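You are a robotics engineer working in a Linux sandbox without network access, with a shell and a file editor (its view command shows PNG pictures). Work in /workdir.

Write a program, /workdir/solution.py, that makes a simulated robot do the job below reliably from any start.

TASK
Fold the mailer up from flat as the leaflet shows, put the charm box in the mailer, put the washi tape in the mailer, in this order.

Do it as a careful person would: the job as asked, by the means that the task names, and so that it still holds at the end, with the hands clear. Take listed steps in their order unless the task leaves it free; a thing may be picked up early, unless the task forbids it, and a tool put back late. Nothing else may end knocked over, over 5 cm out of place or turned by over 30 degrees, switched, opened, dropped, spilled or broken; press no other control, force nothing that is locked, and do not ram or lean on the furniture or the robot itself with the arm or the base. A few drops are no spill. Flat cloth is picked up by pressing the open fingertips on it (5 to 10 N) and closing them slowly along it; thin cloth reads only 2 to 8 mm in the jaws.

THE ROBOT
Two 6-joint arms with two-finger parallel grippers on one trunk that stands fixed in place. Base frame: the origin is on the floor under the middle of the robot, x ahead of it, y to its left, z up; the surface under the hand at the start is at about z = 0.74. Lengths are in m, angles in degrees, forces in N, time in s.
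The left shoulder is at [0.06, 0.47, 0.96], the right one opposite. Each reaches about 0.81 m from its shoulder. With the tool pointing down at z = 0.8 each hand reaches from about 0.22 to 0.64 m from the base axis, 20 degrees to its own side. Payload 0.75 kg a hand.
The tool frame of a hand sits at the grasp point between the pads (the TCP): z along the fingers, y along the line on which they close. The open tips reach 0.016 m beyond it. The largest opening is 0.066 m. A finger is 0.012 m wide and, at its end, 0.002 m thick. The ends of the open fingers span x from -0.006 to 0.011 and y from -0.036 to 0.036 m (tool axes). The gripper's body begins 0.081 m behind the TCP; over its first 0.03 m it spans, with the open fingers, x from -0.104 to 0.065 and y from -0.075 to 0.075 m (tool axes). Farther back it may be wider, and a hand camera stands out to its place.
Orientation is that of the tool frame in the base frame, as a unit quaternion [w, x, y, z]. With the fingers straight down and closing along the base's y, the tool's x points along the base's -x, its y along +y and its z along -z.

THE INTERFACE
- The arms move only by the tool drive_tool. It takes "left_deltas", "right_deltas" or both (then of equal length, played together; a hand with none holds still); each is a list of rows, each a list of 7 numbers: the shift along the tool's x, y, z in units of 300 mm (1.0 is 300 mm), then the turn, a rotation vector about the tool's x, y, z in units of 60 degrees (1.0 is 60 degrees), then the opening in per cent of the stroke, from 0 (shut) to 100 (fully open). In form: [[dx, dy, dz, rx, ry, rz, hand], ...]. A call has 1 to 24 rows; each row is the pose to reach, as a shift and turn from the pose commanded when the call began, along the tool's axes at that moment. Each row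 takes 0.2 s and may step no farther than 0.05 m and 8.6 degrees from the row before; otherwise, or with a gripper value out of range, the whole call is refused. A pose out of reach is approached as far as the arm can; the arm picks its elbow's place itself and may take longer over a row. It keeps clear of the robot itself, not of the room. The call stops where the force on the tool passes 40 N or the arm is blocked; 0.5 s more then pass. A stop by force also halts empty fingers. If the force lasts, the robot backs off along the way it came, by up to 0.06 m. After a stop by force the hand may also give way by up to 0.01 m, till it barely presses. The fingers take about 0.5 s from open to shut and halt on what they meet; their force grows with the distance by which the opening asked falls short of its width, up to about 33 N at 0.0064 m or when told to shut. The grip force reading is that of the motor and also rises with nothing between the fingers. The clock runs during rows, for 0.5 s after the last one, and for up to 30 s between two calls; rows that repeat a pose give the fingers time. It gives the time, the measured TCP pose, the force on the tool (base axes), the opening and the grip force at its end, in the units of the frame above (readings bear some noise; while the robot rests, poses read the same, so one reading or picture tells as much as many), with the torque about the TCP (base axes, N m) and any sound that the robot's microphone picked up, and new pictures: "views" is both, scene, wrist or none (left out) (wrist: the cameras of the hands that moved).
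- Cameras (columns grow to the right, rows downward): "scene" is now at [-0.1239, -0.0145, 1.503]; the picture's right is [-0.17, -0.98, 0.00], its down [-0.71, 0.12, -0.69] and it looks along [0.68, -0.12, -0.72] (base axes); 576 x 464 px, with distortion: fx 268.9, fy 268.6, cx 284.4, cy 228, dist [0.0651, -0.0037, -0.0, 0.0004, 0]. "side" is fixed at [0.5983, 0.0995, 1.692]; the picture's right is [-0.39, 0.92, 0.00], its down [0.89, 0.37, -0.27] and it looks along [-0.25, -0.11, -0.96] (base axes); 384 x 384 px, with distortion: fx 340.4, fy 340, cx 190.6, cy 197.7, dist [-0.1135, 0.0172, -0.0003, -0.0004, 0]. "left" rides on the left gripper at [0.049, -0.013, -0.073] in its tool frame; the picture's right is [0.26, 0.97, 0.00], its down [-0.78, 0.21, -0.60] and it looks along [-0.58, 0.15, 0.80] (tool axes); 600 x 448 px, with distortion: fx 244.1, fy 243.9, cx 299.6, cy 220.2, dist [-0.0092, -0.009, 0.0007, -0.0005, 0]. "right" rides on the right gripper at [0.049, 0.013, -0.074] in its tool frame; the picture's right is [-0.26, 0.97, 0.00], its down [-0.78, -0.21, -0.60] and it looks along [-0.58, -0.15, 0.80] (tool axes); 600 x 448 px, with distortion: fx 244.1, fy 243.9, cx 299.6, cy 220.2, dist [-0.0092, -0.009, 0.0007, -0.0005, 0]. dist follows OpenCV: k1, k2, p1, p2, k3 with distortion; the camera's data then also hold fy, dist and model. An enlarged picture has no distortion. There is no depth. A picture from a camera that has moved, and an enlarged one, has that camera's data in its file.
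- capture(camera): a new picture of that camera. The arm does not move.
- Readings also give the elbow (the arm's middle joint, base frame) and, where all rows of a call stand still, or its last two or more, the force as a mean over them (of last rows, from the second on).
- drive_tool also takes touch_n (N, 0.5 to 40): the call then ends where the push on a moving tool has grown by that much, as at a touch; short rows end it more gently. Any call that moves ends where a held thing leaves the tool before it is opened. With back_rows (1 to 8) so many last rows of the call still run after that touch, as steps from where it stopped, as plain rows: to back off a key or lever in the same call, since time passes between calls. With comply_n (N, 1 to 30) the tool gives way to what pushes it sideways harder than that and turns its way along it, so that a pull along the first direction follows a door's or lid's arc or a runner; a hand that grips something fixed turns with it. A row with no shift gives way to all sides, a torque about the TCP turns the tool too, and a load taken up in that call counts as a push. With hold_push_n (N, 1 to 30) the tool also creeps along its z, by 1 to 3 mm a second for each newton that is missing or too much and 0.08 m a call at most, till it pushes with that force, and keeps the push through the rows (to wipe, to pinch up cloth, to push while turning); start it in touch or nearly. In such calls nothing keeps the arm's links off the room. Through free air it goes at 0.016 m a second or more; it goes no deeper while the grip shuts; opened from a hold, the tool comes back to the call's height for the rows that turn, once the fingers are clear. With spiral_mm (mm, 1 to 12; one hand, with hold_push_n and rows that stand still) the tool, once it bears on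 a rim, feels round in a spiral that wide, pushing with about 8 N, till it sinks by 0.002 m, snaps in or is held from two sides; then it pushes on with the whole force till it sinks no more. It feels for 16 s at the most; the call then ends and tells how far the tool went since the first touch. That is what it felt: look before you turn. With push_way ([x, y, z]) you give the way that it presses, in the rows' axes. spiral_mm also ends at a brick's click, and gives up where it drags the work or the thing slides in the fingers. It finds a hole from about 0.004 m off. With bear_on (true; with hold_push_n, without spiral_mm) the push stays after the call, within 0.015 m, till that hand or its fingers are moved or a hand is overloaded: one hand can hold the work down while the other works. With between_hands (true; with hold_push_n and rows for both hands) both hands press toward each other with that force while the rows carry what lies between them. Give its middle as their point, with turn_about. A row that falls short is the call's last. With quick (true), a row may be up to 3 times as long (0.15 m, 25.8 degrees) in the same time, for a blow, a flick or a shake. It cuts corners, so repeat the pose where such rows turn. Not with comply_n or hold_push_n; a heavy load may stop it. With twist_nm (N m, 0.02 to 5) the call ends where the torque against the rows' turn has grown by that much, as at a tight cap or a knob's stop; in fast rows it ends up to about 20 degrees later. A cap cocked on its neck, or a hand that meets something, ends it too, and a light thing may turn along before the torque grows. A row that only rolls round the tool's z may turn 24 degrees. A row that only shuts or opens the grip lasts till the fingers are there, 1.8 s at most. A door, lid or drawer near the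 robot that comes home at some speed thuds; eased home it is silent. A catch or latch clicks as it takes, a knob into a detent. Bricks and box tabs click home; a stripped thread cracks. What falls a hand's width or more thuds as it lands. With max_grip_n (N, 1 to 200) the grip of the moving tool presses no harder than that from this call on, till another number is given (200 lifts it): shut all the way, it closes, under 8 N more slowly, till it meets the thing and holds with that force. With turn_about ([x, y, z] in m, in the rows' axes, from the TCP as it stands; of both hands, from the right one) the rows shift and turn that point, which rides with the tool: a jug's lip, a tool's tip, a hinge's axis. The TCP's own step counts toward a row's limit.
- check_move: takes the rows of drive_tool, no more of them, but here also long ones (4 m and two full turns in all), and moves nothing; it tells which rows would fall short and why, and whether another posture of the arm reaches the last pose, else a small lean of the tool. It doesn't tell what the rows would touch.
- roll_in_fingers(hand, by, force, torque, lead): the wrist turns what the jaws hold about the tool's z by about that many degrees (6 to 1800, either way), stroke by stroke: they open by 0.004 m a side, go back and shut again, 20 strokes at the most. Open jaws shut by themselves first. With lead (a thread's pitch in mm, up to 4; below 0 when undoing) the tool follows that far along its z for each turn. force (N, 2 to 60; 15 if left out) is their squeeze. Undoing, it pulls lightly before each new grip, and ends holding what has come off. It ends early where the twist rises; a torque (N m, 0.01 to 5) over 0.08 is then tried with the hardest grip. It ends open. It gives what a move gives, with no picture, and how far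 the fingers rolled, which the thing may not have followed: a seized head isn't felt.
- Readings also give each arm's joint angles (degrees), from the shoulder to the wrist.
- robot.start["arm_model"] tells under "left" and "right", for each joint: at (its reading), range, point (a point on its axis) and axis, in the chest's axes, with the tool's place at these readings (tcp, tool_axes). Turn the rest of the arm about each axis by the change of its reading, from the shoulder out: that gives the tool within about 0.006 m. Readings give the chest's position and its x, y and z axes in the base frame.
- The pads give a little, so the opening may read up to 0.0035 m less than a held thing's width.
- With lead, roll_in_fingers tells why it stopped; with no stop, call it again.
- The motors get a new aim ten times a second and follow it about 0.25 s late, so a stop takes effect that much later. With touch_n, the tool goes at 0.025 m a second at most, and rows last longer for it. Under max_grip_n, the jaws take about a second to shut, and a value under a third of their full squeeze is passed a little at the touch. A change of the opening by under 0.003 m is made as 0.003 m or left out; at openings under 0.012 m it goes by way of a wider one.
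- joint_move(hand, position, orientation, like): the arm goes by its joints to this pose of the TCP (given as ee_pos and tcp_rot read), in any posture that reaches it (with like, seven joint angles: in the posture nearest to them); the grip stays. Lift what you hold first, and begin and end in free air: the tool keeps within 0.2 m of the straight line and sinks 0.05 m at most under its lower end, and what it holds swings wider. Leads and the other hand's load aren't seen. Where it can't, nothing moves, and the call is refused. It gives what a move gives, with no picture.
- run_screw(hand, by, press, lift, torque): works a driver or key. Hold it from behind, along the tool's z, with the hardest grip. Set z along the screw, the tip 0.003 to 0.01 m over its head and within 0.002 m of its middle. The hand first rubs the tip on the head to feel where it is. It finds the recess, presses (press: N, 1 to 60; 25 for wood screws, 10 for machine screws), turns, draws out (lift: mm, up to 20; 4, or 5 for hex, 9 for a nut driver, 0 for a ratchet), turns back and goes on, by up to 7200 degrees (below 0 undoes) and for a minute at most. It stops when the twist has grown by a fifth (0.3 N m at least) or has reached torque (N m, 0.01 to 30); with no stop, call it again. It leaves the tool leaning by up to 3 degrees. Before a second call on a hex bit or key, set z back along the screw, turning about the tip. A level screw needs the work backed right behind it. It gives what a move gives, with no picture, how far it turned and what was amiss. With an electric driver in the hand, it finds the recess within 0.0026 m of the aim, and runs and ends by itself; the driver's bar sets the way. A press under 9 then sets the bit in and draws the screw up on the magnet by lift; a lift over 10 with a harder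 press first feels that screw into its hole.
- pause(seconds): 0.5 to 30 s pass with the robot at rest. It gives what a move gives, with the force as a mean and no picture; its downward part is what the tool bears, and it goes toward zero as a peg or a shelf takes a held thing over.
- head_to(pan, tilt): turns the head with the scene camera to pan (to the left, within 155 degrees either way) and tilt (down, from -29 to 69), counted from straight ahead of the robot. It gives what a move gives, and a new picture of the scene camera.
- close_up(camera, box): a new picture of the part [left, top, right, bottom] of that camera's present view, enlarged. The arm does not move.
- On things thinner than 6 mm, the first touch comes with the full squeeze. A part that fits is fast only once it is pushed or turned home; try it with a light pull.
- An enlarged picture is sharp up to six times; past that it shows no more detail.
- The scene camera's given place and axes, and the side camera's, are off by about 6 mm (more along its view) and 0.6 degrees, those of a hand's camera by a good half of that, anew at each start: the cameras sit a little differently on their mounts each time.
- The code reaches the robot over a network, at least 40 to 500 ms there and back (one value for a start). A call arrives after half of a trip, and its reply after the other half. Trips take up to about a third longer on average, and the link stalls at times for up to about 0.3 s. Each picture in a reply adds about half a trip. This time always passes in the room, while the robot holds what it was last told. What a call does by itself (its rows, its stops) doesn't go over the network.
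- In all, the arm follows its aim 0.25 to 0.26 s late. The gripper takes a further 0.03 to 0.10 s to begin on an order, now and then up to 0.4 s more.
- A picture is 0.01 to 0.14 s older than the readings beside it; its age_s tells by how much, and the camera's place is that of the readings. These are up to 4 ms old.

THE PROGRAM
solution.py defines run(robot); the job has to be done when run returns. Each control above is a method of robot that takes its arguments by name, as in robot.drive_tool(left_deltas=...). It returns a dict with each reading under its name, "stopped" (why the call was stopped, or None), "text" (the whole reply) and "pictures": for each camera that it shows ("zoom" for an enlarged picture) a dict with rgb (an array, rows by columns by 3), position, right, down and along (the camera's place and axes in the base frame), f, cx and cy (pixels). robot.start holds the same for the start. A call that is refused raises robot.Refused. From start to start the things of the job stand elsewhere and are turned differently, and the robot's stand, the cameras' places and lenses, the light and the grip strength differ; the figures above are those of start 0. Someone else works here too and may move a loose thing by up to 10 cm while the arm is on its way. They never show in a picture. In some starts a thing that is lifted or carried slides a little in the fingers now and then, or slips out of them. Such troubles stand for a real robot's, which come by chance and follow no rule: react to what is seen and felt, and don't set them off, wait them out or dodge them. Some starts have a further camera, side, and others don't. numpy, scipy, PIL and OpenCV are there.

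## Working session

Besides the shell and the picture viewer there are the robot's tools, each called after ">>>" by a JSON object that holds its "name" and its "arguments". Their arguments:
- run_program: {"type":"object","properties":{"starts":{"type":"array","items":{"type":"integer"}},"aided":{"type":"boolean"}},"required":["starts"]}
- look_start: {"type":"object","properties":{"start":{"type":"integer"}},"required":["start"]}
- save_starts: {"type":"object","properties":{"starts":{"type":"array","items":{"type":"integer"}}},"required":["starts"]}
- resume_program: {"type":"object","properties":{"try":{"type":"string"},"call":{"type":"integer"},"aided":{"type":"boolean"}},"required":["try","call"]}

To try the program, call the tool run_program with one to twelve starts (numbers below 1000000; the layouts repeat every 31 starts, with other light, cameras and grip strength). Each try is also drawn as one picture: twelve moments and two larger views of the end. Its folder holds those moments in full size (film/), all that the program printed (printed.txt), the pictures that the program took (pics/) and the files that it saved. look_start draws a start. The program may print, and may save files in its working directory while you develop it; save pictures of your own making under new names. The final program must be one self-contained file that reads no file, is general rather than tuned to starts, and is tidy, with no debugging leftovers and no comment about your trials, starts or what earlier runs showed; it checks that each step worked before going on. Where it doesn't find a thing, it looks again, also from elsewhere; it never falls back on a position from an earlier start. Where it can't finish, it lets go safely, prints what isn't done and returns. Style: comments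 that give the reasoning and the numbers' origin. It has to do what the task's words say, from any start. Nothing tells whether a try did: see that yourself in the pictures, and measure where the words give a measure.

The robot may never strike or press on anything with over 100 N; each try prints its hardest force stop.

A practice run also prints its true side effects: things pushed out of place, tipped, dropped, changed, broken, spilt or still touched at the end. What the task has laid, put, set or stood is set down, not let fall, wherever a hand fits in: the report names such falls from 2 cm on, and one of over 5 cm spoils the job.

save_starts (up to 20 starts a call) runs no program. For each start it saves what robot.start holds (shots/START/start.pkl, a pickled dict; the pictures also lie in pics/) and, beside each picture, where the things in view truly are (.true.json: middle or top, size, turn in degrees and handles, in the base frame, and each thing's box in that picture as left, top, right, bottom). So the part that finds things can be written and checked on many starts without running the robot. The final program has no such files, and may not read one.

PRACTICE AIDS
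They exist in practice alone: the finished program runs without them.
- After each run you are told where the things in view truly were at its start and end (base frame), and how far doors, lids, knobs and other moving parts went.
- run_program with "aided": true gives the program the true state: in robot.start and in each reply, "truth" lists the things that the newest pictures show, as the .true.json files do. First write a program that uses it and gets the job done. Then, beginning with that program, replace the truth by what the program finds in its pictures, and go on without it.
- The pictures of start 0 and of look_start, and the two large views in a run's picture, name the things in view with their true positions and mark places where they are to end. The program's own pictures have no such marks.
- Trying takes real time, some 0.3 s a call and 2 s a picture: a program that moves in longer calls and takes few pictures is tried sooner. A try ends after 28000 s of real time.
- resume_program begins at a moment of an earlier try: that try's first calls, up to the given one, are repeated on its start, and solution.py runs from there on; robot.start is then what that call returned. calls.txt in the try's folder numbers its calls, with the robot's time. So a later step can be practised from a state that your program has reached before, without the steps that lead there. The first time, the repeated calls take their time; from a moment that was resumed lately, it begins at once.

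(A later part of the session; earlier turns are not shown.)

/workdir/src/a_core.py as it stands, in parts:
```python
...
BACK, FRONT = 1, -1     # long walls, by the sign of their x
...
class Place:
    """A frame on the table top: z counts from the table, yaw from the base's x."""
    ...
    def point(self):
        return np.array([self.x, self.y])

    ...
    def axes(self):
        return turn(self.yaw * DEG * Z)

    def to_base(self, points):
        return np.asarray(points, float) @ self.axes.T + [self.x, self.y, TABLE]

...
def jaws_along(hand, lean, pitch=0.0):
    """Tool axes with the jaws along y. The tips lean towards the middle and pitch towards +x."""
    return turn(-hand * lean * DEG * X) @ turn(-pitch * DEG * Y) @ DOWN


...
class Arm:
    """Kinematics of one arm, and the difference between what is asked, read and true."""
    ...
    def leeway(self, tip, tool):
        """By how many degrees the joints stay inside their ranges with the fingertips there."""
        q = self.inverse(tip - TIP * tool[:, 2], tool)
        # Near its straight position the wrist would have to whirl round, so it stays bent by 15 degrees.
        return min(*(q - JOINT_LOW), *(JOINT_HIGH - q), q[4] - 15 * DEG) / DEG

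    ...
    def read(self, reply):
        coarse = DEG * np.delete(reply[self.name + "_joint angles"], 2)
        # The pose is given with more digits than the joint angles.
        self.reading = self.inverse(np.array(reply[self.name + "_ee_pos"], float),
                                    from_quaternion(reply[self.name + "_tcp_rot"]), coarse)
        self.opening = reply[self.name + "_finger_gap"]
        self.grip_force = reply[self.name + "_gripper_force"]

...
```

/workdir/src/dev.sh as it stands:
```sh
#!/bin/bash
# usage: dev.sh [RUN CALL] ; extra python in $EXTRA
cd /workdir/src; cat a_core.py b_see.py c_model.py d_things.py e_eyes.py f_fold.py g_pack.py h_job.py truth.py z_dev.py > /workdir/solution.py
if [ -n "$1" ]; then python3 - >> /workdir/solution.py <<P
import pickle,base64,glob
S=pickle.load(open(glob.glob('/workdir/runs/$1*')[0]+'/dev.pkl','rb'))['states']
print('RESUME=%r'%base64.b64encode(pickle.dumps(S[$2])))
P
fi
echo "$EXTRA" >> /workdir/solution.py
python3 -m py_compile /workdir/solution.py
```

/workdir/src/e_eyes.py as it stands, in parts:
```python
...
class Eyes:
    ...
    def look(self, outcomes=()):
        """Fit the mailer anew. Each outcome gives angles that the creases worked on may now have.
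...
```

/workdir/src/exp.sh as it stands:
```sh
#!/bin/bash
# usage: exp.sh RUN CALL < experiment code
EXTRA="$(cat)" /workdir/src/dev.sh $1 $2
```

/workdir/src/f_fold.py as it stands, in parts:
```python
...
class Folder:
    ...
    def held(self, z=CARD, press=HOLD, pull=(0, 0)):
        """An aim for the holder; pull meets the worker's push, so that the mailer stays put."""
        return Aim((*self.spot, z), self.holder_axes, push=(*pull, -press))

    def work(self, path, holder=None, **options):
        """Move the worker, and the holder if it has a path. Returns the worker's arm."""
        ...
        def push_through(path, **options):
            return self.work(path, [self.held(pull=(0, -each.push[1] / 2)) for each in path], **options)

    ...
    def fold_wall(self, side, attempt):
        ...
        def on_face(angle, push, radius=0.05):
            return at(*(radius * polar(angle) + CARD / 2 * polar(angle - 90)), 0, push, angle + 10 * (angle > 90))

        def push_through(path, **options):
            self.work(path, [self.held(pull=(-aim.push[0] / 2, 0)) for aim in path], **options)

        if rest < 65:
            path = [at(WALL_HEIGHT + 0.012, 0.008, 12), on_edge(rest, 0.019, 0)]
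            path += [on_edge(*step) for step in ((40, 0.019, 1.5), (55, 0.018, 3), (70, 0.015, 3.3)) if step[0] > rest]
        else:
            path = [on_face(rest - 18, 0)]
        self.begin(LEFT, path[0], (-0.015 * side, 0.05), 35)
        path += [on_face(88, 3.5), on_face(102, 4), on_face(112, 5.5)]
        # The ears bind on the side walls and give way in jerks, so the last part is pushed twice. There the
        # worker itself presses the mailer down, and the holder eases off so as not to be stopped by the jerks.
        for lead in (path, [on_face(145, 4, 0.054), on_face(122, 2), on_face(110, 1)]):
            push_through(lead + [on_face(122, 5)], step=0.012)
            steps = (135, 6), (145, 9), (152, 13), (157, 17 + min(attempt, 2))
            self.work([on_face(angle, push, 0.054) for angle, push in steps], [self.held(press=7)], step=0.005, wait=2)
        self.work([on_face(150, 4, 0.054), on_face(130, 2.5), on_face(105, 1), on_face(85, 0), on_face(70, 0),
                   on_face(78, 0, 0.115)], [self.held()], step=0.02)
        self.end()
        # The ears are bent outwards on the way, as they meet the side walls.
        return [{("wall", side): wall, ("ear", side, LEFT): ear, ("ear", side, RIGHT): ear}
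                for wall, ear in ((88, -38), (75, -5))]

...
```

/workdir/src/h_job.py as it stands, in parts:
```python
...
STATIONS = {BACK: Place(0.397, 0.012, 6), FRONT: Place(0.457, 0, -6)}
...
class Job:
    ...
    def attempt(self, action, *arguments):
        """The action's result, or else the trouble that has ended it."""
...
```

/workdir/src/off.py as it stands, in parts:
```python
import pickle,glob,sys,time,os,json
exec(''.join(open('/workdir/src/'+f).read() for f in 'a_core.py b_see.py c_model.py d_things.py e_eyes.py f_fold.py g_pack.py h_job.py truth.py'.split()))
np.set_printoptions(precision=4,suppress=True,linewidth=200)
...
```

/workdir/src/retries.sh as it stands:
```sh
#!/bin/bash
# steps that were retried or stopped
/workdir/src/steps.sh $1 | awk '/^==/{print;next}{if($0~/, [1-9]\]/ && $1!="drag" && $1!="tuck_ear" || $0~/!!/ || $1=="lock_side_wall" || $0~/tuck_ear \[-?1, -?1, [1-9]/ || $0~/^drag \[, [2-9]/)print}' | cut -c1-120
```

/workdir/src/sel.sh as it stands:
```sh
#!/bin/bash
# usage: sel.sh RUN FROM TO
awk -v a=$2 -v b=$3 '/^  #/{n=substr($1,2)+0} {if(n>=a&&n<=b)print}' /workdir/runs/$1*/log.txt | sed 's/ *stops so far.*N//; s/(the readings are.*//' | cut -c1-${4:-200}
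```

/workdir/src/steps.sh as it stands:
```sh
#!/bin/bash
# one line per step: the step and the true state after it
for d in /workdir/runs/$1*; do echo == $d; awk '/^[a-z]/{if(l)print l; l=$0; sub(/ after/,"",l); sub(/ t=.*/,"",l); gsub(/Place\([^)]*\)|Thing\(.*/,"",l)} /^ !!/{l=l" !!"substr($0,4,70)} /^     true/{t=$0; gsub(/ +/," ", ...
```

>>> {"name": "run_program", "arguments": {"starts": [15,16,17,18,19,5], "aided": true}}

```text
start 15: the program ran to its end; ended at 719 s after 334 calls; force stops 0; side effects: none; picture: runs/070_start15/film.png
truly, at the start (base frame, m): mailer middle [0.397, -0.009, 0.741], turned -119.0 degrees; charm box middle [0.522, 0.401, 0.753], turned -15.0 degrees; mailer inside top [0.401, -0.011, 0.743], turned -119.0 degrees; washi tape middle [0.49, -0.261, 0.75], turned -30.0 degrees; mailer right outer wall middle [0.33, -0.132, 0.741], turned to 0.0 degrees (shut 90.0, open 0.0); mailer right wall top middle [0.313, -0.162, 0.741], turned to 0.0 degrees (shut 90.0, open 0.0); mailer right inner wall middle [0.297, -0.193, 0.741], turned to 0.0 degrees (shut 90.0, open 0.0); mailer right back ear middle [0.418, -0.174, 0.741], turned to 0.0 degrees (shut 90.0, open 0.0); mailer right front ear middle [0.248, -0.081, 0.741], turned to 0.0 degrees (shut 90.0, open 0.0); mailer back wall middle [0.483, -0.056, 0.741], turned to 0.0 degrees (shut 90.0, open 0.0); mailer front wall middle [0.311, 0.038, 0.741], turned to 0.0 degrees (shut 90.0, open 0.0); mailer left front ear middle [0.377, 0.156, 0.741], turned to 0.0 degrees (shut 90.0, open 0.0); sequin pot middle [0.48, -0.33, 0.759], turned -90.0 degrees; mailer left outer wall middle [0.464, 0.114, 0.741], turned to 0.0 degrees (shut 90.0, open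 0.0); mailer left wall top middle [0.481, 0.145, 0.741], turned to 0.0 degrees (shut 90.0, open 0.0); mailer left inner wall middle [0.497, 0.175, 0.741], turned to 0.0 degrees (shut 90.0, open 0.0)
truly, at the end (base frame, m): mailer middle [0.456, 0.007, 0.741], turned -96.0 degrees; charm box middle [0.459, 0.036, 0.756], turned -6.0 degrees; mailer inside top [0.46, 0.006, 0.743], turned -96.0 degrees; washi tape middle [0.452, -0.035, 0.753], turned -16.0 degrees; mailer right wall top middle [0.445, -0.098, 0.805], turned to 80.2 degrees (shut 90.0, open 0.0); mailer left wall top middle [0.467, 0.111, 0.805], turned to 80.2 degrees (shut 90.0, open 0.0); sequin pot middle [0.48, -0.331, 0.759], turned -90.0 degrees; mailer left front ear middle [0.431, 0.115, 0.772], turned to 89.6 degrees (shut 90.0, open 0.0); mailer right outer wall middle [0.444, -0.101, 0.773], turned to 89.6 degrees (shut 90.0, open 0.0); mailer right front ear middle [0.409, -0.094, 0.772], turned to 89.6 degrees (shut 90.0, open 0.0); mailer right inner wall middle [0.445, -0.094, 0.775], turned to 99.0 degrees (shut 90.0, open 0.0); mailer left outer wall middle [0.467, 0.115, 0.773], turned to 89.6 degrees (shut 90.0, open 0.0); mailer left inner wall middle [0.467, 0.108, 0.775], turned to 99.1 degrees (shut 90.0, open 0.0); mailer right back ear middle [0.482, -0.102, 0.772], turned to 89.6 degrees (shut 90.0, open 0.0); mailer left back ear middle [0.504, 0.107, 0.772], turned to 89.6 degrees (shut 90.0, open 0.0); mailer front wall middle [0.39, 0.014, 0.773], turned to 90.2 degrees (shut 90.0, open 0.0)
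truly, parts that move: mailer right outer wall turns from 90 (shut) to 0 (open) degrees: 0 at the start, -0.1 to 90.4 on the way, 89.6 at the end; mailer right wall top turns from 90 (shut) to 0 (open) degrees: 0 at the start, 0 to 99.4 on the way, 80.2 at the end; mailer right inner wall turns from 90 (shut) to 0 (open) degrees: 0 at the start, 0 to 109.6 on the way, 99 at the end; mailer right back ear turns from 90 (shut) to 0 (open) degrees: 0 at the start, -78.2 to 172 on the way, 89.6 at the end; mailer right front ear turns from 90 (shut) to 0 (open) degrees: 0 at the start, -76.4 to 172 on the way, 89.6 at the end; mailer back wall turns from 90 (shut) to 0 (open) degrees: 0 at the start, 0 to 161.4 on the way, 89.3 at the end; mailer front wall turns from 90 (shut) to 0 (open) degrees: 0 at the start, -0.1 to 160.8 on the way, 90.2 at the end; mailer left front ear turns from 90 (shut) to 0 (open) degrees: 0 at the start, -76.4 to 172 on the way, 89.6 at the end
carry: the washi tape is not between the fingers
The mailer is folded, and the charm box and the washi tape are in it.

start 16: the program ran to its end; ended at 773 s after 313 calls; force stops 0; side effects: none; picture: runs/070_start16/film.png
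truly, at the start (base frame, m): mailer middle [0.435, 0.02, 0.741], turned -98.0 degrees; charm box middle [0.473, 0.343, 0.753], turned -111.0 degrees; mailer inside top [0.439, 0.019, 0.743], turned -98.0 degrees; washi tape middle [0.467, -0.343, 0.75], turned 113.0 degrees; mailer right wall top middle [0.411, -0.153, 0.741], turned to 0.0 degrees (shut 90.0, open 0.0); mailer right outer wall middle [0.416, -0.119, 0.741], turned to 0.0 degrees (shut 90.0, open 0.0); mailer right inner wall middle [0.406, -0.187, 0.741], turned to 0.0 degrees (shut 90.0, open 0.0); mailer right front ear middle [0.321, -0.1, 0.741], turned to 0.0 degrees (shut 90.0, open 0.0); mailer right back ear middle [0.512, -0.127, 0.741], turned to 0.0 degrees (shut 90.0, open 0.0); mailer front wall middle [0.338, 0.034, 0.741], turned to 0.0 degrees (shut 90.0, open 0.0); mailer left front ear middle [0.358, 0.167, 0.741], turned to 0.0 degrees (shut 90.0, open 0.0); mailer back wall middle [0.532, 0.007, 0.741], turned to 0.0 degrees (shut 90.0, open 0.0); mailer left outer wall middle [0.454, 0.159, 0.741], turned to 0.0 degrees (shut 90.0, open 0.0); mailer left wall top middle [0.459, 0.193, 0.741], turned to 0.0 degrees (shut 90.0, open 0.0); mailer left inner wall middle [0.464, 0.227, 0.741], turned to 0.0 degrees (shut 90.0, open 0.0); sequin pot middle [0.58, -0.33, 0.759], turned -90.0 degrees
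truly, at the end (base frame, m): mailer middle [0.456, 0.004, 0.741], turned -98.0 degrees; charm box middle [0.459, 0.032, 0.756], turned -99.0 degrees; mailer inside top [0.46, 0.003, 0.743], turned -98.0 degrees; washi tape middle [0.451, -0.038, 0.753], turned 135.0 degrees; mailer right wall top middle [0.441, -0.1, 0.805], turned to 80.4 degrees (shut 90.0, open 0.0); mailer left wall top middle [0.471, 0.108, 0.805], turned to 80.0 degrees (shut 90.0, open 0.0); mailer left front ear middle [0.435, 0.113, 0.772], turned to 89.6 degrees (shut 90.0, open 0.0); mailer right outer wall middle [0.44, -0.104, 0.773], turned to 89.6 degrees (shut 90.0, open 0.0); mailer left outer wall middle [0.472, 0.111, 0.773], turned to 89.6 degrees (shut 90.0, open 0.0); mailer right inner wall middle [0.441, -0.097, 0.775], turned to 98.9 degrees (shut 90.0, open 0.0); mailer right front ear middle [0.405, -0.095, 0.772], turned to 89.6 degrees (shut 90.0, open 0.0); mailer left inner wall middle [0.47, 0.104, 0.775], turned to 99.2 degrees (shut 90.0, open 0.0); mailer right back ear middle [0.477, -0.106, 0.772], turned to 89.6 degrees (shut 90.0, open 0.0); mailer left back ear middle [0.508, 0.102, 0.772], turned to 89.6 degrees (shut 90.0, open 0.0); sequin pot middle [0.58, -0.33, 0.759], turned -90.0 degrees; mailer front wall middle [0.39, 0.013, 0.773], turned to 90.2 degrees (shut 90.0, open 0.0)
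truly, parts that move: mailer right wall top turns from 90 (shut) to 0 (open) degrees: 0 at the start, 0 to 99.2 on the way, 80.4 at the end; mailer right outer wall turns from 90 (shut) to 0 (open) degrees: 0 at the start, -0.1 to 90.4 on the way, 89.6 at the end; mailer right inner wall turns from 90 (shut) to 0 (open) degrees: 0 at the start, 0 to 110 on the way, 98.9 at the end; mailer right front ear turns from 90 (shut) to 0 (open) degrees: 0 at the start, -76.5 to 172 on the way, 89.6 at the end; mailer right back ear turns from 90 (shut) to 0 (open) degrees: 0 at the start, -77.3 to 172 on the way, 89.6 at the end; mailer front wall turns from 90 (shut) to 0 (open) degrees: 0 at the start, -0.1 to 160.8 on the way, 90.2 at the end; mailer left front ear turns from 90 (shut) to 0 (open) degrees: 0 at the start, -76.5 to 172 on the way, 89.6 at the end; mailer back wall turns from 90 (shut) to 0 (open) degrees: 0 at the start, 0 to 161 on the way, 89.2 at the end
The mailer is folded, and the charm box and the washi tape are in it.

start 17: the program ran to its end; ended at 646 s after 278 calls; force stops 0; side effects: none; picture: runs/070_start17/film.png
truly, at the start (base frame, m): mailer middle [0.413, -0.034, 0.741], turned 123.0 degrees; charm box middle [0.519, 0.447, 0.753], turned 13.0 degrees; mailer inside top [0.409, -0.037, 0.743], turned 123.0 degrees; washi tape middle [0.303, -0.252, 0.75], turned -127.0 degrees; mailer back wall middle [0.33, -0.087, 0.741], turned to 0.0 degrees (shut 90.0, open 0.0); mailer right front ear middle [0.421, 0.131, 0.741], turned to 0.0 degrees (shut 90.0, open 0.0); mailer right inner wall middle [0.3, 0.142, 0.741], turned to 0.0 degrees (shut 90.0, open 0.0); mailer left back ear middle [0.404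, -0.2, 0.741], turned to 0.0 degrees (shut 90.0, open 0.0); mailer right wall top middle [0.318, 0.113, 0.741], turned to 0.0 degrees (shut 90.0, open 0.0); mailer right outer wall middle [0.337, 0.083, 0.741], turned to 0.0 degrees (shut 90.0, open 0.0); mailer right back ear middle [0.259, 0.027, 0.741], turned to 0.0 degrees (shut 90.0, open 0.0); mailer left outer wall middle [0.488, -0.152, 0.741], turned to 0.0 degrees (shut 90.0, open 0.0); mailer left wall top middle [0.507, -0.181, 0.741], turned to 0.0 degrees (shut 90.0, open 0.0); mailer front wall middle [0.495, 0.019, 0.741], turned to 0.0 degrees (shut 90.0, open 0.0); mailer left inner wall middle [0.526, -0.21, 0.741], turned to 0.0 degrees (shut 90.0, open 0.0); mailer left front ear middle [0.567, -0.096, 0.741], turned to 0.0 degrees (shut 90.0, open 0.0)
truly, at the end (base frame, m): mailer middle [0.456, 0.002, 0.741], turned 85.0 degrees; charm box middle [0.458, 0.031, 0.756], turned 84.0 degrees; mailer inside top [0.452, 0.002, 0.743], turned 85.0 degrees; washi tape middle [0.451, -0.044, 0.753], turned -172.0 degrees; mailer left wall top middle [0.446, -0.103, 0.805], turned to 80.3 degrees (shut 90.0, open 0.0); mailer right wall top middle [0.466, 0.107, 0.805], turned to 80.3 degrees (shut 90.0, open 0.0); mailer left outer wall middle [0.446, -0.106, 0.773], turned to 89.6 degrees (shut 90.0, open 0.0); mailer left back ear middle [0.41, -0.099, 0.771], turned to 89.6 degrees (shut 90.0, open 0.0); mailer right back ear middle [0.43, 0.11, 0.771], turned to 89.6 degrees (shut 90.0, open 0.0); mailer left inner wall middle [0.446, -0.099, 0.775], turned to 99.0 degrees (shut 90.0, open 0.0); mailer right outer wall middle [0.466, 0.11, 0.773], turned to 89.6 degrees (shut 90.0, open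 0.0); sequin pot middle [0.53, -0.28, 0.759], turned -90.0 degrees; mailer right inner wall middle [0.466, 0.103, 0.775], turned to 98.9 degrees (shut 90.0, open 0.0); mailer left front ear middle [0.483, -0.106, 0.772], turned to 89.6 degrees (shut 90.0, open 0.0); mailer right front ear middle [0.503, 0.103, 0.772], turned to 89.6 degrees (shut 90.0, open 0.0); mailer back wall middle [0.39, 0.008, 0.773], turned to 90.5 degrees (shut 90.0, open 0.0)
truly, parts that move: mailer back wall turns from 90 (shut) to 0 (open) degrees: 0 at the start, -0.1 to 160.8 on the way, 90.5 at the end; mailer right front ear turns from 90 (shut) to 0 (open) degrees: 0 at the start, -77.9 to 172 on the way, 89.6 at the end; mailer right inner wall turns from 90 (shut) to 0 (open) degrees: 0 at the start, -0.1 to 110 on the way, 98.9 at the end; mailer left back ear turns from 90 (shut) to 0 (open) degrees: 0 at the start, -76.5 to 172 on the way, 89.6 at the end; mailer right wall top turns from 90 (shut) to 0 (open) degrees: 0 at the start, 0 to 99.4 on the way, 80.3 at the end; mailer right outer wall turns from 90 (shut) to 0 (open) degrees: 0 at the start, -2.9 to 90.3 on the way, 89.6 at the end; mailer right back ear turns from 90 (shut) to 0 (open) degrees: 0 at the start, -76.5 to 172 on the way, 89.6 at the end; mailer left outer wall turns from 90 (shut) to 0 (open) degrees: 0 at the start, 0 to 90.4 on the way, 89.6 at the end
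The mailer is folded, and the charm box and the washi tape are in it.

start 18: the program ran to its end; ended at 742 s after 300 calls; force stops 0; side effects: none; picture: runs/070_start18/film.png
truly, at the start (base frame, m): mailer middle [0.438, -0.069, 0.741], turned -99.0 degrees; charm box middle [0.339, 0.344, 0.753], turned 156.0 degrees; mailer inside top [0.441, -0.069, 0.743], turned -99.0 degrees; washi tape middle [0.288, -0.312, 0.75], turned -137.0 degrees; mailer right wall top middle [0.41, -0.242, 0.741], turned to 0.0 degrees (shut 90.0, open 0.0); mailer right inner wall middle [0.405, -0.275, 0.741], turned to 0.0 degrees (shut 90.0, open 0.0); mailer right outer wall middle [0.416, -0.207, 0.741], turned to 0.0 degrees (shut 90.0, open 0.0); mailer right back ear middle [0.512, -0.217, 0.741], turned to 0.0 degrees (shut 90.0, open 0.0); mailer right front ear middle [0.321, -0.187, 0.741], turned to 0.0 degrees (shut 90.0, open 0.0); sequin pot middle [0.53, -0.38, 0.759], turned -90.0 degrees; mailer back wall middle [0.534, -0.084, 0.741], turned to 0.0 degrees (shut 90.0, open 0.0); mailer left front ear middle [0.363, 0.079, 0.741], turned to 0.0 degrees (shut 90.0, open 0.0); mailer front wall middle [0.341, -0.053, 0.741], turned to 0.0 degrees (shut 90.0, open 0.0); mailer left outer wall middle [0.459, 0.069, 0.741], turned to 0.0 degrees (shut 90.0, open 0.0); mailer left wall top middle [0.465, 0.104, 0.741], turned to 0.0 degrees (shut 90.0, open 0.0); mailer left inner wall middle [0.47, 0.138, 0.741], turned to 0.0 degrees (shut 90.0, open 0.0)
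truly, at the end (base frame, m): mailer middle [0.462, 0.003, 0.741], turned -96.0 degrees; charm box middle [0.465, 0.028, 0.756], turned 174.0 degrees; mailer inside top [0.466, 0.003, 0.743], turned -96.0 degrees; washi tape middle [0.46, -0.036, 0.753], turned -79.0 degrees; mailer right wall top middle [0.451, -0.102, 0.805], turned to 80.3 degrees (shut 90.0, open 0.0); mailer left wall top middle [0.473, 0.108, 0.805], turned to 80.0 degrees (shut 90.0, open 0.0); mailer left front ear middle [0.437, 0.111, 0.771], turned to 89.6 degrees (shut 90.0, open 0.0); mailer right outer wall middle [0.451, -0.105, 0.773], turned to 89.6 degrees (shut 90.0, open 0.0); mailer right front ear middle [0.415, -0.098, 0.771], turned to 89.6 degrees (shut 90.0, open 0.0); mailer right inner wall middle [0.451, -0.098, 0.775], turned to 99.0 degrees (shut 90.0, open 0.0); mailer left outer wall middle [0.473, 0.111, 0.773], turned to 89.6 degrees (shut 90.0, open 0.0); mailer left inner wall middle [0.473, 0.104, 0.775], turned to 99.2 degrees (shut 90.0, open 0.0); mailer right back ear middle [0.488, -0.105, 0.772], turned to 89.6 degrees (shut 90.0, open 0.0); mailer left back ear middle [0.51, 0.104, 0.772], turned to 89.6 degrees (shut 90.0, open 0.0); sequin pot middle [0.53, -0.38, 0.759], turned -90.0 degrees; mailer front wall middle [0.396, 0.01, 0.773], turned to 90.5 degrees (shut 90.0, open 0.0)
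truly, parts that move: mailer right wall top turns from 90 (shut) to 0 (open) degrees: 0 at the start, 0 to 99.3 on the way, 80.3 at the end; mailer right inner wall turns from 90 (shut) to 0 (open) degrees: 0 at the start, 0 to 110.1 on the way, 99 at the end; mailer right outer wall turns from 90 (shut) to 0 (open) degrees: 0 at the start, -0.1 to 90.4 on the way, 89.6 at the end; mailer right back ear turns from 90 (shut) to 0 (open) degrees: 0 at the start, -77.7 to 172 on the way, 89.6 at the end; mailer right front ear turns from 90 (shut) to 0 (open) degrees: 0 at the start, -76.5 to 172 on the way, 89.6 at the end; mailer back wall turns from 90 (shut) to 0 (open) degrees: 0 at the start, 0 to 161.1 on the way, 89.3 at the end; mailer left front ear turns from 90 (shut) to 0 (open) degrees: 0 at the start, -76.5 to 172 on the way, 89.6 at the end; mailer front wall turns from 90 (shut) to 0 (open) degrees: 0 at the start, -0.1 to 160.8 on the way, 90.5 at the end
The mailer is folded, and the charm box and the washi tape are in it.

start 19: the program ran to its end; ended at 811 s after 309 calls; force stops 0; side effects: none; picture: runs/070_start19/film.png
truly, at the start (base frame, m): mailer middle [0.494, 0.045, 0.741], turned -109.0 degrees; charm box middle [0.569, 0.351, 0.753], turned -127.0 degrees; mailer inside top [0.498, 0.043, 0.743], turned -109.0 degrees; washi tape middle [0.508, -0.32, 0.75], turned 159.0 degrees; mailer left front ear middle [0.445, 0.203, 0.741], turned to 0.0 degrees (shut 90.0, open 0.0); mailer front wall middle [0.401, 0.076, 0.741], turned to 0.0 degrees (shut 90.0, open 0.0); mailer left outer wall middle [0.538, 0.177, 0.741], turned to 0.0 degrees (shut 90.0, open 0.0); mailer left wall top middle [0.55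, 0.21, 0.741], turned to 0.0 degrees (shut 90.0, open 0.0); mailer right front ear middle [0.359, -0.052, 0.741], turned to 0.0 degrees (shut 90.0, open 0.0); mailer left inner wall middle [0.561, 0.243, 0.741], turned to 0.0 degrees (shut 90.0, open 0.0); mailer right wall top middle [0.438, -0.121, 0.741], turned to 0.0 degrees (shut 90.0, open 0.0); mailer right inner wall middle [0.427, -0.154, 0.741], turned to 0.0 degrees (shut 90.0, open 0.0); mailer right outer wall middle [0.449, -0.088, 0.741], turned to 0.0 degrees (shut 90.0, open 0.0); mailer left back ear middle [0.628, 0.141, 0.741], turned to 0.0 degrees (shut 90.0, open 0.0); mailer back wall middle [0.587, 0.013, 0.741], turned to 0.0 degrees (shut 90.0, open 0.0); mailer right back ear middle [0.542, -0.114, 0.741], turned to 0.0 degrees (shut 90.0, open 0.0)
truly, at the end (base frame, m): mailer middle [0.459, 0.001, 0.741], turned -96.0 degrees; charm box middle [0.462, 0.029, 0.756], turned -96.0 degrees; mailer inside top [0.463, 0.001, 0.743], turned -96.0 degrees; washi tape middle [0.452, -0.031, 0.753], turned -156.0 degrees; mailer right wall top middle [0.448, -0.103, 0.805], turned to 80.3 degrees (shut 90.0, open 0.0); mailer left wall top middle [0.469, 0.106, 0.805], turned to 80.5 degrees (shut 90.0, open 0.0); mailer left front ear middle [0.433, 0.11, 0.772], turned to 89.6 degrees (shut 90.0, open 0.0); mailer right outer wall middle [0.448, -0.107, 0.773], turned to 89.6 degrees (shut 90.0, open 0.0); mailer right front ear middle [0.412, -0.1, 0.772], turned to 89.6 degrees (shut 90.0, open 0.0); mailer right inner wall middle [0.449, -0.1, 0.775], turned to 99.0 degrees (shut 90.0, open 0.0); mailer left outer wall middle [0.47, 0.109, 0.773], turned to 89.6 degrees (shut 90.0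, open 0.0); mailer left inner wall middle [0.469, 0.102, 0.775], turned to 98.8 degrees (shut 90.0, open 0.0); mailer right back ear middle [0.485, -0.107, 0.772], turned to 89.6 degrees (shut 90.0, open 0.0); mailer left back ear middle [0.506, 0.102, 0.772], turned to 89.6 degrees (shut 90.0, open 0.0); mailer front wall middle [0.393, 0.008, 0.773], turned to 90.2 degrees (shut 90.0, open 0.0); sequin pot middle [0.63, -0.28, 0.759], turned -90.0 degrees
truly, parts that move: mailer left front ear turns from 90 (shut) to 0 (open) degrees: 0 at the start, -75.1 to 172 on the way, 89.6 at the end; mailer front wall turns from 90 (shut) to 0 (open) degrees: 0 at the start, -0.1 to 160.4 on the way, 90.2 at the end; mailer left outer wall turns from 90 (shut) to 0 (open) degrees: 0 at the start, -2.8 to 90.4 on the way, 89.6 at the end; mailer left wall top turns from 90 (shut) to 0 (open) degrees: 0 at the start, 0 to 99.2 on the way, 80.5 at the end; mailer right front ear turns from 90 (shut) to 0 (open) degrees: 0 at the start, -75.1 to 172 on the way, 89.6 at the end; mailer left inner wall turns from 90 (shut) to 0 (open) degrees: 0 at the start, -0.1 to 110.3 on the way, 98.8 at the end; mailer right wall top turns from 90 (shut) to 0 (open) degrees: 0 at the start, 0 to 99.2 on the way, 80.3 at the end; mailer right inner wall turns from 90 (shut) to 0 (open) degrees: 0 at the start, -0.1 to 109.4 on the way, 99 at the end
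The mailer is folded, and the charm box and the washi tape are in it.

start 5: the program ran to its end; ended at 780 s after 329 calls; force stops 1, the hardest at 40 N; side effects: none; picture: runs/070_start5/film.png
truly, at the start (base frame, m): mailer middle [0.423, 0.023, 0.741], turned -113.0 degrees; charm box middle [0.454, 0.321, 0.753], turned -153.0 degrees; mailer inside top [0.427, 0.022, 0.743], turned -113.0 degrees; washi tape middle [0.354, -0.337, 0.75], turned -90.0 degrees; mailer left front ear middle [0.388, 0.186, 0.741], turned to 0.0 degrees (shut 90.0, open 0.0); mailer left wall top middle [0.492, 0.184, 0.741], turned to 0.0 degrees (shut 90.0, open 0.0); mailer left outer wall middle [0.479, 0.152, 0.741], turned to 0.0 degrees (shut 90.0, open 0.0); mailer left inner wall middle [0.506, 0.216, 0.741], turned to 0.0 degrees (shut 90.0, open 0.0); mailer front wall middle [0.333, 0.062, 0.741], turned to 0.0 degrees (shut 90.0, open 0.0); mailer right inner wall middle [0.34, -0.169, 0.741], turned to 0.0 degrees (shut 90.0, open 0.0); mailer right wall top middle [0.354, -0.137, 0.741], turned to 0.0 degrees (shut 90.0, open 0.0); mailer right outer wall middle [0.368, -0.105, 0.741], turned to 0.0 degrees (shut 90.0, open 0.0); mailer right front ear middle [0.281, -0.062, 0.741], turned to 0.0 degrees (shut 90.0, open 0.0); mailer left back ear middle [0.565, 0.109, 0.741], turned to 0.0 degrees (shut 90.0, open 0.0); mailer right back ear middle [0.459, -0.139, 0.741], turned to 0.0 degrees (shut 90.0, open 0.0); mailer back wall middle [0.513, -0.015, 0.741], turned to 0.0 degrees (shut 90.0, open 0.0)
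truly, at the end (base frame, m): mailer middle [0.456, 0.008, 0.741], turned -96.0 degrees; charm box middle [0.457, 0.038, 0.756], turned -95.0 degrees; mailer inside top [0.46, 0.008, 0.743], turned -96.0 degrees; washi tape middle [0.452, -0.032, 0.753], turned -48.0 degrees; mailer right wall top middle [0.444, -0.096, 0.805], turned to 80.7 degrees (shut 90.0, open 0.0); mailer left wall top middle [0.467, 0.113, 0.805], turned to 80.5 degrees (shut 90.0, open 0.0); mailer right outer wall middle [0.444, -0.1, 0.773], turned to 89.6 degrees (shut 90.0, open 0.0); mailer left front ear middle [0.431, 0.117, 0.772], turned to 89.6 degrees (shut 90.0, open 0.0); mailer right front ear middle [0.408, -0.092, 0.772], turned to 89.6 degrees (shut 90.0, open 0.0); mailer right inner wall middle [0.445, -0.093, 0.775], turned to 98.5 degrees (shut 90.0, open 0.0); mailer left outer wall middle [0.468, 0.116, 0.773], turned to 89.6 degrees (shut 90.0, open 0.0); mailer left inner wall middle [0.467, 0.109, 0.775], turned to 98.7 degrees (shut 90.0, open 0.0); mailer right back ear middle [0.481, -0.1, 0.772], turned to 89.6 degrees (shut 90.0, open 0.0); mailer left back ear middle [0.504, 0.109, 0.772], turned to 89.6 degrees (shut 90.0, open 0.0); sequin pot middle [0.58, -0.33, 0.759], turned -90.0 degrees; mailer front wall middle [0.39, 0.015, 0.773], turned to 90.3 degrees (shut 90.0, open 0.0)
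truly, parts that move: mailer left front ear turns from 90 (shut) to 0 (open) degrees: 0 at the start, -76.8 to 172 on the way, 89.6 at the end; mailer left wall top turns from 90 (shut) to 0 (open) degrees: 0 at the start, 0 to 98.3 on the way, 80.5 at the end; mailer left outer wall turns from 90 (shut) to 0 (open) degrees: 0 at the start, -3.3 to 90 on the way, 89.6 at the end; mailer left inner wall turns from 90 (shut) to 0 (open) degrees: 0 at the start, -0.1 to 110.4 on the way, 98.7 at the end; mailer front wall turns from 90 (shut) to 0 (open) degrees: 0 at the start, -0.1 to 160.9 on the way, 90.3 at the end; mailer right inner wall turns from 90 (shut) to 0 (open) degrees: 0 at the start, -0.1 to 109.3 on the way, 98.5 at the end; mailer right wall top turns from 90 (shut) to 0 (open) degrees: 0 at the start, 0 to 99.4 on the way, 80.7 at the end; mailer right outer wall turns from 90 (shut) to 0 (open) degrees: 0 at the start, -0.1 to 90.4 on the way, 89.6 at the end
fold_wall: stopped in row 6 (right hand): the force on the tool passed its limit at 40 N (the readings are from after the stop); the commanded pose is now the measured one
The mailer is folded, and the charm box and the washi tape are in it.
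```

```bash
cd /workdir/src; ./retries.sh 070; ./steps.sh 070 | grep "^lift_side" | cut -c1-80
```

```text
== /workdir/runs/070_start15
carry [ !! carry: Moved the washi tape is not between the fingers
lift_ear [1, 1] #69 -> nan 0 | 25 0 0 0 | 0 0 0 1
lift_ear [-1, 1] #143 -> 89 nan | -38 -39 21 1 | -0 0 0 1
== /workdir/runs/070_start16
lift_ear [-1, 1] #127 -> 90 nan | -40 -40 20 1 | 0 0 1 0
== /workdir/runs/070_start17
== /workdir/runs/070_start18
== /workdir/runs/070_start19
flatten_ear [1, 1] #90 -> 22 nan | 11 0 0 0 | -0 0 0 0
== /workdir/runs/070_start5
fold_wall [-1, 0] #144 !! fold_wall: Blocked stopped in row 6 (right hand): the force on the to
fold_wall [-1, 1] #170 -> nan 90 | -39 -40 -39 -39 | 0 0 0 0
lift_side_wall [1, 0] #250 -> nan 90 | 94 91 91 91 | 19 0 2 2
lift_side_wall [-1, 0] #272 -> nan 90 | 90 91 90 91 | 90 20 179 2
lift_side_wall [1, 0] #225 -> 88 90 | 95 92 92 92 | 20 1 2 2
lift_side_wall [-1, 0] #249 -> 88 90 | 90 92 90 92 | 90 21 179 2
lift_side_wall [1, 0] #192 -> nan 89 | 91 91 91 92 | 20 0 2 2
lift_side_wall [-1, 0] #215 -> nan 90 | 90 91 90 91 | 90 21 179 2
lift_side_wall [1, 0] #206 -> 87 90 | 93 92 92 92 | 21 1 2 2
lift_side_wall [-1, 0] #237 -> nan 90 | 90 92 90 92 | 90 20 179 2
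lift_side_wall [1, 0] #223 -> 88 90 | 95 92 93 92 | 22 0 2 2
lift_side_wall [-1, 0] #246 -> 88 90 | 90 92 90 92 | 90 21 179 2
lift_side_wall [1, 0] #242 -> 87 90 | 92 92 92 91 | 21 1 2 2
lift_side_wall [-1, 0] #266 -> nan 90 | 90 92 90 91 | 90 21 179 2
```

View /workdir/runs/070_start19/film.png

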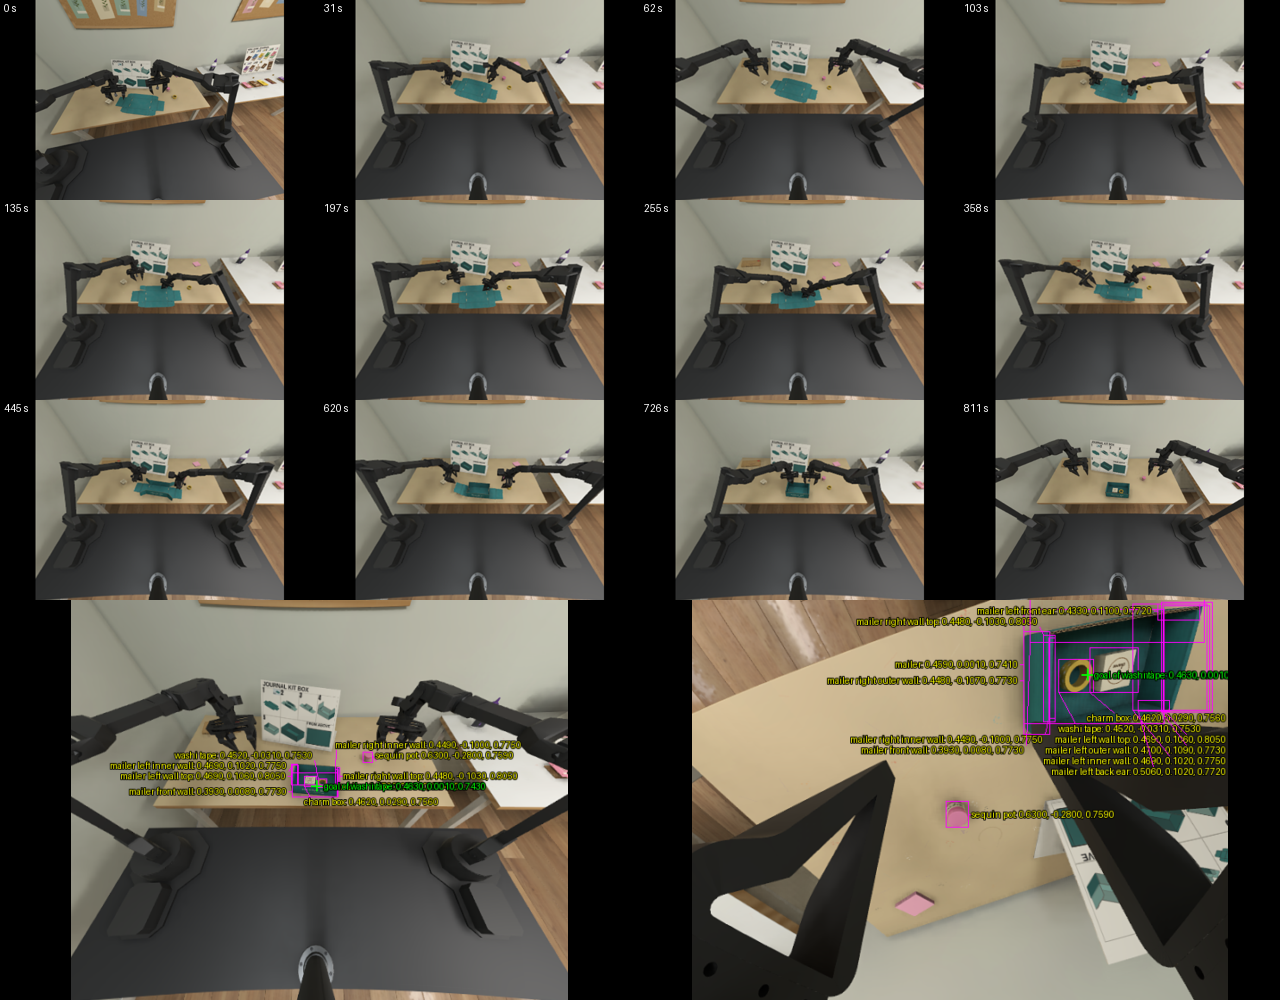

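```bash
cd /workdir/src; ls ../runs/070_start5/pics | head -5; ls ../runs/068_start10/pics | head -5; ls ../runs/068_start11/pics | head -5; ./sel.sh 070_start5 145 152 230; cat > /tmp/lw.py <<'E'
exec(open('/workdir/src/off.py').read())
arms={h:Arm(h,_start) for h in (1,-1)}
for side in (FRONT,BACK):
  s=STATIONS[side]
  places=[Place(s.x+dx,s.y+dy,s.yaw+dyaw) for dx in(-.015,0,.015) for dy in (-.03,0,.03) for dyaw in(-4,4)]
  def lw(h,tip,axes): return min(arms[h].leeway(p.to_base(tip),p.axes@axes) for p in places)
  for lean in (20,28,35,42):
    print(side,lean,[round(lw(-1,(-0.015*side,-0.05,0.003),jaws_along(-1,lean,pitch))) for pitch in (-20,-15,-10,-5,0,5,10)])
E
python3 /tmp/lw.py
```

```text
000_left.json
000_left.png
000_right.json
000_right.png
000_scene.json
000_left.json
000_left.png
000_right.json
000_right.png
000_scene.json
000_left.json
000_left.png
000_right.json
000_right.png
000_scene.json
  #145 t=337 17r L(-118 41 115) e(1 1 1) g46.1/0.0 F6 R(17 -50 111) e(2 -0 1) g0.0/23.2 F7  90 18 | -40 -40 9 1 | 0 0 1 1 rim 1/1 @462,5,-7 
 conf #146 (463.0 0.2 -7.2) wrong 0.002 cpu 0.0 err(1.2 -5.0 -0.5)
  #147 t=341 11r L(-121 41 11) e(-2 1 -3) g46.1/0.0 F6 R(16 -50 3) e(1 0 0) g0.0/22.1 F17  90 16 | -40 -40 9 1 | 0 0 1 1 rim 1/1 @462,5,-6 
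  #148 t=344 15r L(-20 34 45) e(-2 -6 0) g46.4/1.5 F11 R(16 -50 3) e(1 0 0) g0.0/22.8 F16  90 121 | -40 -40 2 0 | -0 1 1 1 rim 1/1 @462,5,-7 
  #149 t=346 11r L(-7 35 36) e(-12 -5 12) g46.1/0.7 F7 R(16 -47 7) e(1 3 4) g0.0/0.1 F2  89 138 | -40 -40 -8 -8 | 0 0 1 1 rim 1/1 @465,5,-8 stopped in row 6 (right hand): the force on the tool passed its limit at 40
 !! fold_wall: Blocked stopped in row 6 (right hand): the force on the tool passed its limit at 40 N 
withdraw [] after #149 t=346.3
  #150 t=349 8r L(-8 51 126) e(-1 -0 -4) g58.0/0.1 F3  89 70 | -40 -40 2 -1 | -0 0 1 1 rim 1/1 @498,1,-17 
  #151 t=352 10r R(13 -73 124) e(0 -3 -6) g0.0/0.1 F4  89 70 | -40 -40 2 -1 | 0 0 1 1 rim 1/1 @498,0,-16 
  #152 t=356 17r L(-1 200 141) e(-1 -0 1) g64.1/0.0 F8 R(-1 -201 140) e(-1 -1 -0) g65.9/0.0 F6  nan 70 | -40 -40 2 -1 | 0 0 1 1 rim 1/1 @498,0,-16 
 LOOK #153 (498.8 -5.2 -17.3) wrong 0.001 cpu 5.3 err(1.1 -5.3 -0.9)
     est    90   70 | -40  -40    2    0 |   0    0    0    0
     true  nan   70 | -40  -40    2   -1 |   0    0    1    1
make_room [] after #153 t=355.7
-1 20 [-11, -11, 1, 7, 11, 14, 11]
-1 28 [-12, 0, 6, 10, 14, 9, 2]
-1 35 [-4, 3, 8, 12, 13, 6, -1]
-1 42 [-1, 5, 9, 12, 12, 6, -1]
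1 20 [1, 7, 12, 16, 19, 13, 6]
1 28 [5, 10, 14, 17, 15, 8, 0]
1 35 [6, 11, 15, 18, 14, 7, 0]
1 42 [6, 11, 14, 17, 15, 9, 4]
```

```bash
cd /workdir/src; cat > ../solution.py <<'E'
def run(robot):
    robot.capture(camera="left"); robot.capture(camera="right")
    robot.close_up(camera="scene", box=[240,170,340,250])
E
```

```text
(no output)
```

>>> {"name": "resume_program", "arguments": {"try": "070_start5", "call": 149}}

```text
start 5: the program ran to its end; ended at 348 s after 3 calls; force stops 1, the hardest at 40 N; side effects: kit box front is still touched; picture: runs/071_start5/film.png
truly, at the start (base frame, m): mailer middle [0.423, 0.023, 0.741], turned -113.0 degrees; charm box middle [0.454, 0.321, 0.753], turned -153.0 degrees; mailer inside top [0.427, 0.022, 0.743], turned -113.0 degrees; washi tape middle [0.354, -0.337, 0.75], turned -90.0 degrees; mailer left front ear middle [0.388, 0.186, 0.741], turned to 0.0 degrees (shut 90.0, open 0.0); mailer left wall top middle [0.492, 0.184, 0.741], turned to 0.0 degrees (shut 90.0, open 0.0); mailer left outer wall middle [0.479, 0.152, 0.741], turned to 0.0 degrees (shut 90.0, open 0.0); mailer left inner wall middle [0.506, 0.216, 0.741], turned to 0.0 degrees (shut 90.0, open 0.0); mailer front wall middle [0.333, 0.062, 0.741], turned to 0.0 degrees (shut 90.0, open 0.0); mailer right inner wall middle [0.34, -0.169, 0.741], turned to 0.0 degrees (shut 90.0, open 0.0); mailer right wall top middle [0.354, -0.137, 0.741], turned to 0.0 degrees (shut 90.0, open 0.0); mailer right outer wall middle [0.368, -0.105, 0.741], turned to 0.0 degrees (shut 90.0, open 0.0); mailer right front ear middle [0.281, -0.062, 0.741], turned to 0.0 degrees (shut 90.0, open 0.0); mailer left back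 ear middle [0.565, 0.109, 0.741], turned to 0.0 degrees (shut 90.0, open 0.0); mailer right back ear middle [0.459, -0.139, 0.741], turned to 0.0 degrees (shut 90.0, open 0.0); mailer back wall middle [0.513, -0.015, 0.741], turned to 0.0 degrees (shut 90.0, open 0.0)
truly, at the end (base frame, m): mailer middle [0.465, 0.005, 0.741], turned -98.0 degrees; charm box middle [0.427, 0.393, 0.753], turned -153.0 degrees; mailer inside top [0.469, 0.004, 0.743], turned -98.0 degrees; washi tape middle [0.354, -0.337, 0.75], turned -90.0 degrees; mailer front wall middle [0.422, 0.011, 0.763], turned to 137.4 degrees (shut 90.0, open 0.0); mailer back wall middle [0.531, -0.004, 0.773], turned to 89.4 degrees (shut 90.0, open 0.0); mailer right outer wall middle [0.446, -0.134, 0.742], turned to 0.3 degrees (shut 90.0, open 0.0); mailer right front ear middle [0.401, -0.122, 0.764], turned to -4.9 degrees (shut 90.0, open 0.0); mailer left front ear middle [0.437, 0.144, 0.764], turned to -5.3 degrees (shut 90.0, open 0.0); mailer right back ear middle [0.533, -0.134, 0.772], turned to -39.7 degrees (shut 90.0, open 0.0); mailer left outer wall middle [0.484, 0.144, 0.742], turned to 0.4 degrees (shut 90.0, open 0.0); mailer right wall top middle [0.441, -0.168, 0.742], turned to 0.7 degrees (shut 90.0, open 0.0); mailer left back ear middle [0.567, 0.12, 0.772], turned to -39.6 degrees (shut 90.0, open 0.0); mailer left wall top middle [0.488, 0.178, 0.742], turned to 0.8 degrees (shut 90.0, open 0.0); mailer right inner wall middle [0.437, -0.202, 0.742], turned to -0.0 degrees (shut 90.0, open 0.0); mailer left inner wall middle [0.493, 0.212, 0.743], turned to -0.1 degrees (shut 90.0, open 0.0)
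truly, parts that move: mailer left front ear turns from 90 (shut) to 0 (open) degrees: 0 at the start, -8.4 to 47.3 on the way, -5.3 at the end; mailer left wall top turns from 90 (shut) to 0 (open) degrees: 0 at the start, 0 to 2.6 on the way, 0.8 at the end; mailer left outer wall turns from 90 (shut) to 0 (open) degrees: 0 at the start, -3.3 to 0.4 on the way, 0.4 at the end; mailer left inner wall turns from 90 (shut) to 0 (open) degrees: 0 at the start, -0.1 to 0 on the way, -0.1 at the end; mailer front wall turns from 90 (shut) to 0 (open) degrees: 0 at the start, -0.1 to 138.1 on the way, 137.4 at the end; mailer right inner wall turns from 90 (shut) to 0 (open) degrees: 0 at the start, 0 to 0 on the way, -0 at the end; mailer right wall top turns from 90 (shut) to 0 (open) degrees: 0 at the start, 0 to 0.8 on the way, 0.7 at the end; mailer right outer wall turns from 90 (shut) to 0 (open) degrees: 0 at the start, -0.1 to 0.8 on the way, 0.3 at the end
```

```bash
cd /workdir/runs/071_start5/pics; ls | grep png | tail -4; python3 - <<'E'
import glob
from PIL import Image
fs=sorted(glob.glob('*.png'))[-3:]
ims=[Image.open(f).convert('RGB') for f in fs]
ims=[i.resize((600,int(600*i.height/i.width))) for i in ims]
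m=Image.new('RGB',(1800,max(i.height for i in ims)))
for k,i in enumerate(ims): m.paste(i,(600*k,0))
m=m.point(lambda v:255*(v/255)**0.7)
m.save('/tmp/m.png')
E
```

```text
185_left.png
186_right.png
187_zoom.png
```

View /tmp/m.png

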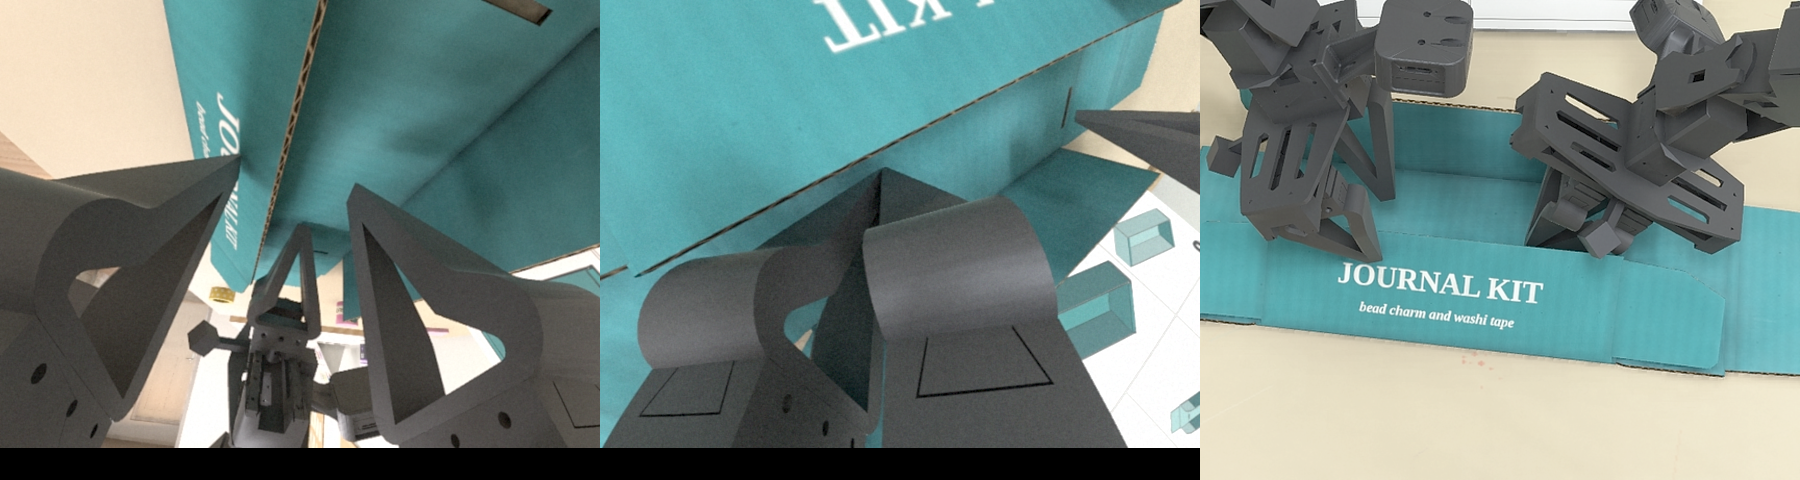

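```bash
cd /workdir/src; cp f_fold.py /tmp/f_fold_v2.py; python3 - <<'E'
s=open('f_fold.py').read()
a=s.index("        # The ears bind on the side walls and give way in jerks"); b=s.index("        self.work([on_face(150, 4, 0.054)")
s=s[:a]+'''        # The ears bind on the side walls and give way in jerks, so the last part is pushed twice. There the
        # worker itself presses the mailer down, and the holder keeps off the floor, which would knock at it.
        steps = [on_face(angle, push, 0.054) for angle, push in ((135, 6), (145, 9), (152, 13), (157, 17 + min(attempt, 2)))]
        for lead in (path, [on_face(145, 4, 0.054), on_face(122, 2), on_face(110, 1)]):
            push_through(lead + [on_face(122, 5)], step=0.012)
            self.work([on_face(126, 5)], [self.held(0.012, 0)])
            self.work(steps, step=0.005, wait=2)
            self.work(steps[-1:], [self.held(press=0), self.held()], step=0.005)
'''+s[b:]
open('f_fold.py','w').write(s)
E
cat x_wall.py; cat > x_one.py <<'E'
def experiment(job):
    job.attempts.clear()
    job.eyes.look([] if isinstance(o:=job.attempt(job.folder.fold_wall, SIDE, 0), Exception) else o)
E
(cat x_one.py; echo SIDE=FRONT) | ./exp.sh 070_start5 144
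```

```text
def experiment(job):
    job.make_room=lambda:None
    job.attempts.clear()
    try: job.fold_until_done(partial(job.next_for_wall, BACK), job.stations[BACK])
    except GiveUp as e: print(e)
```

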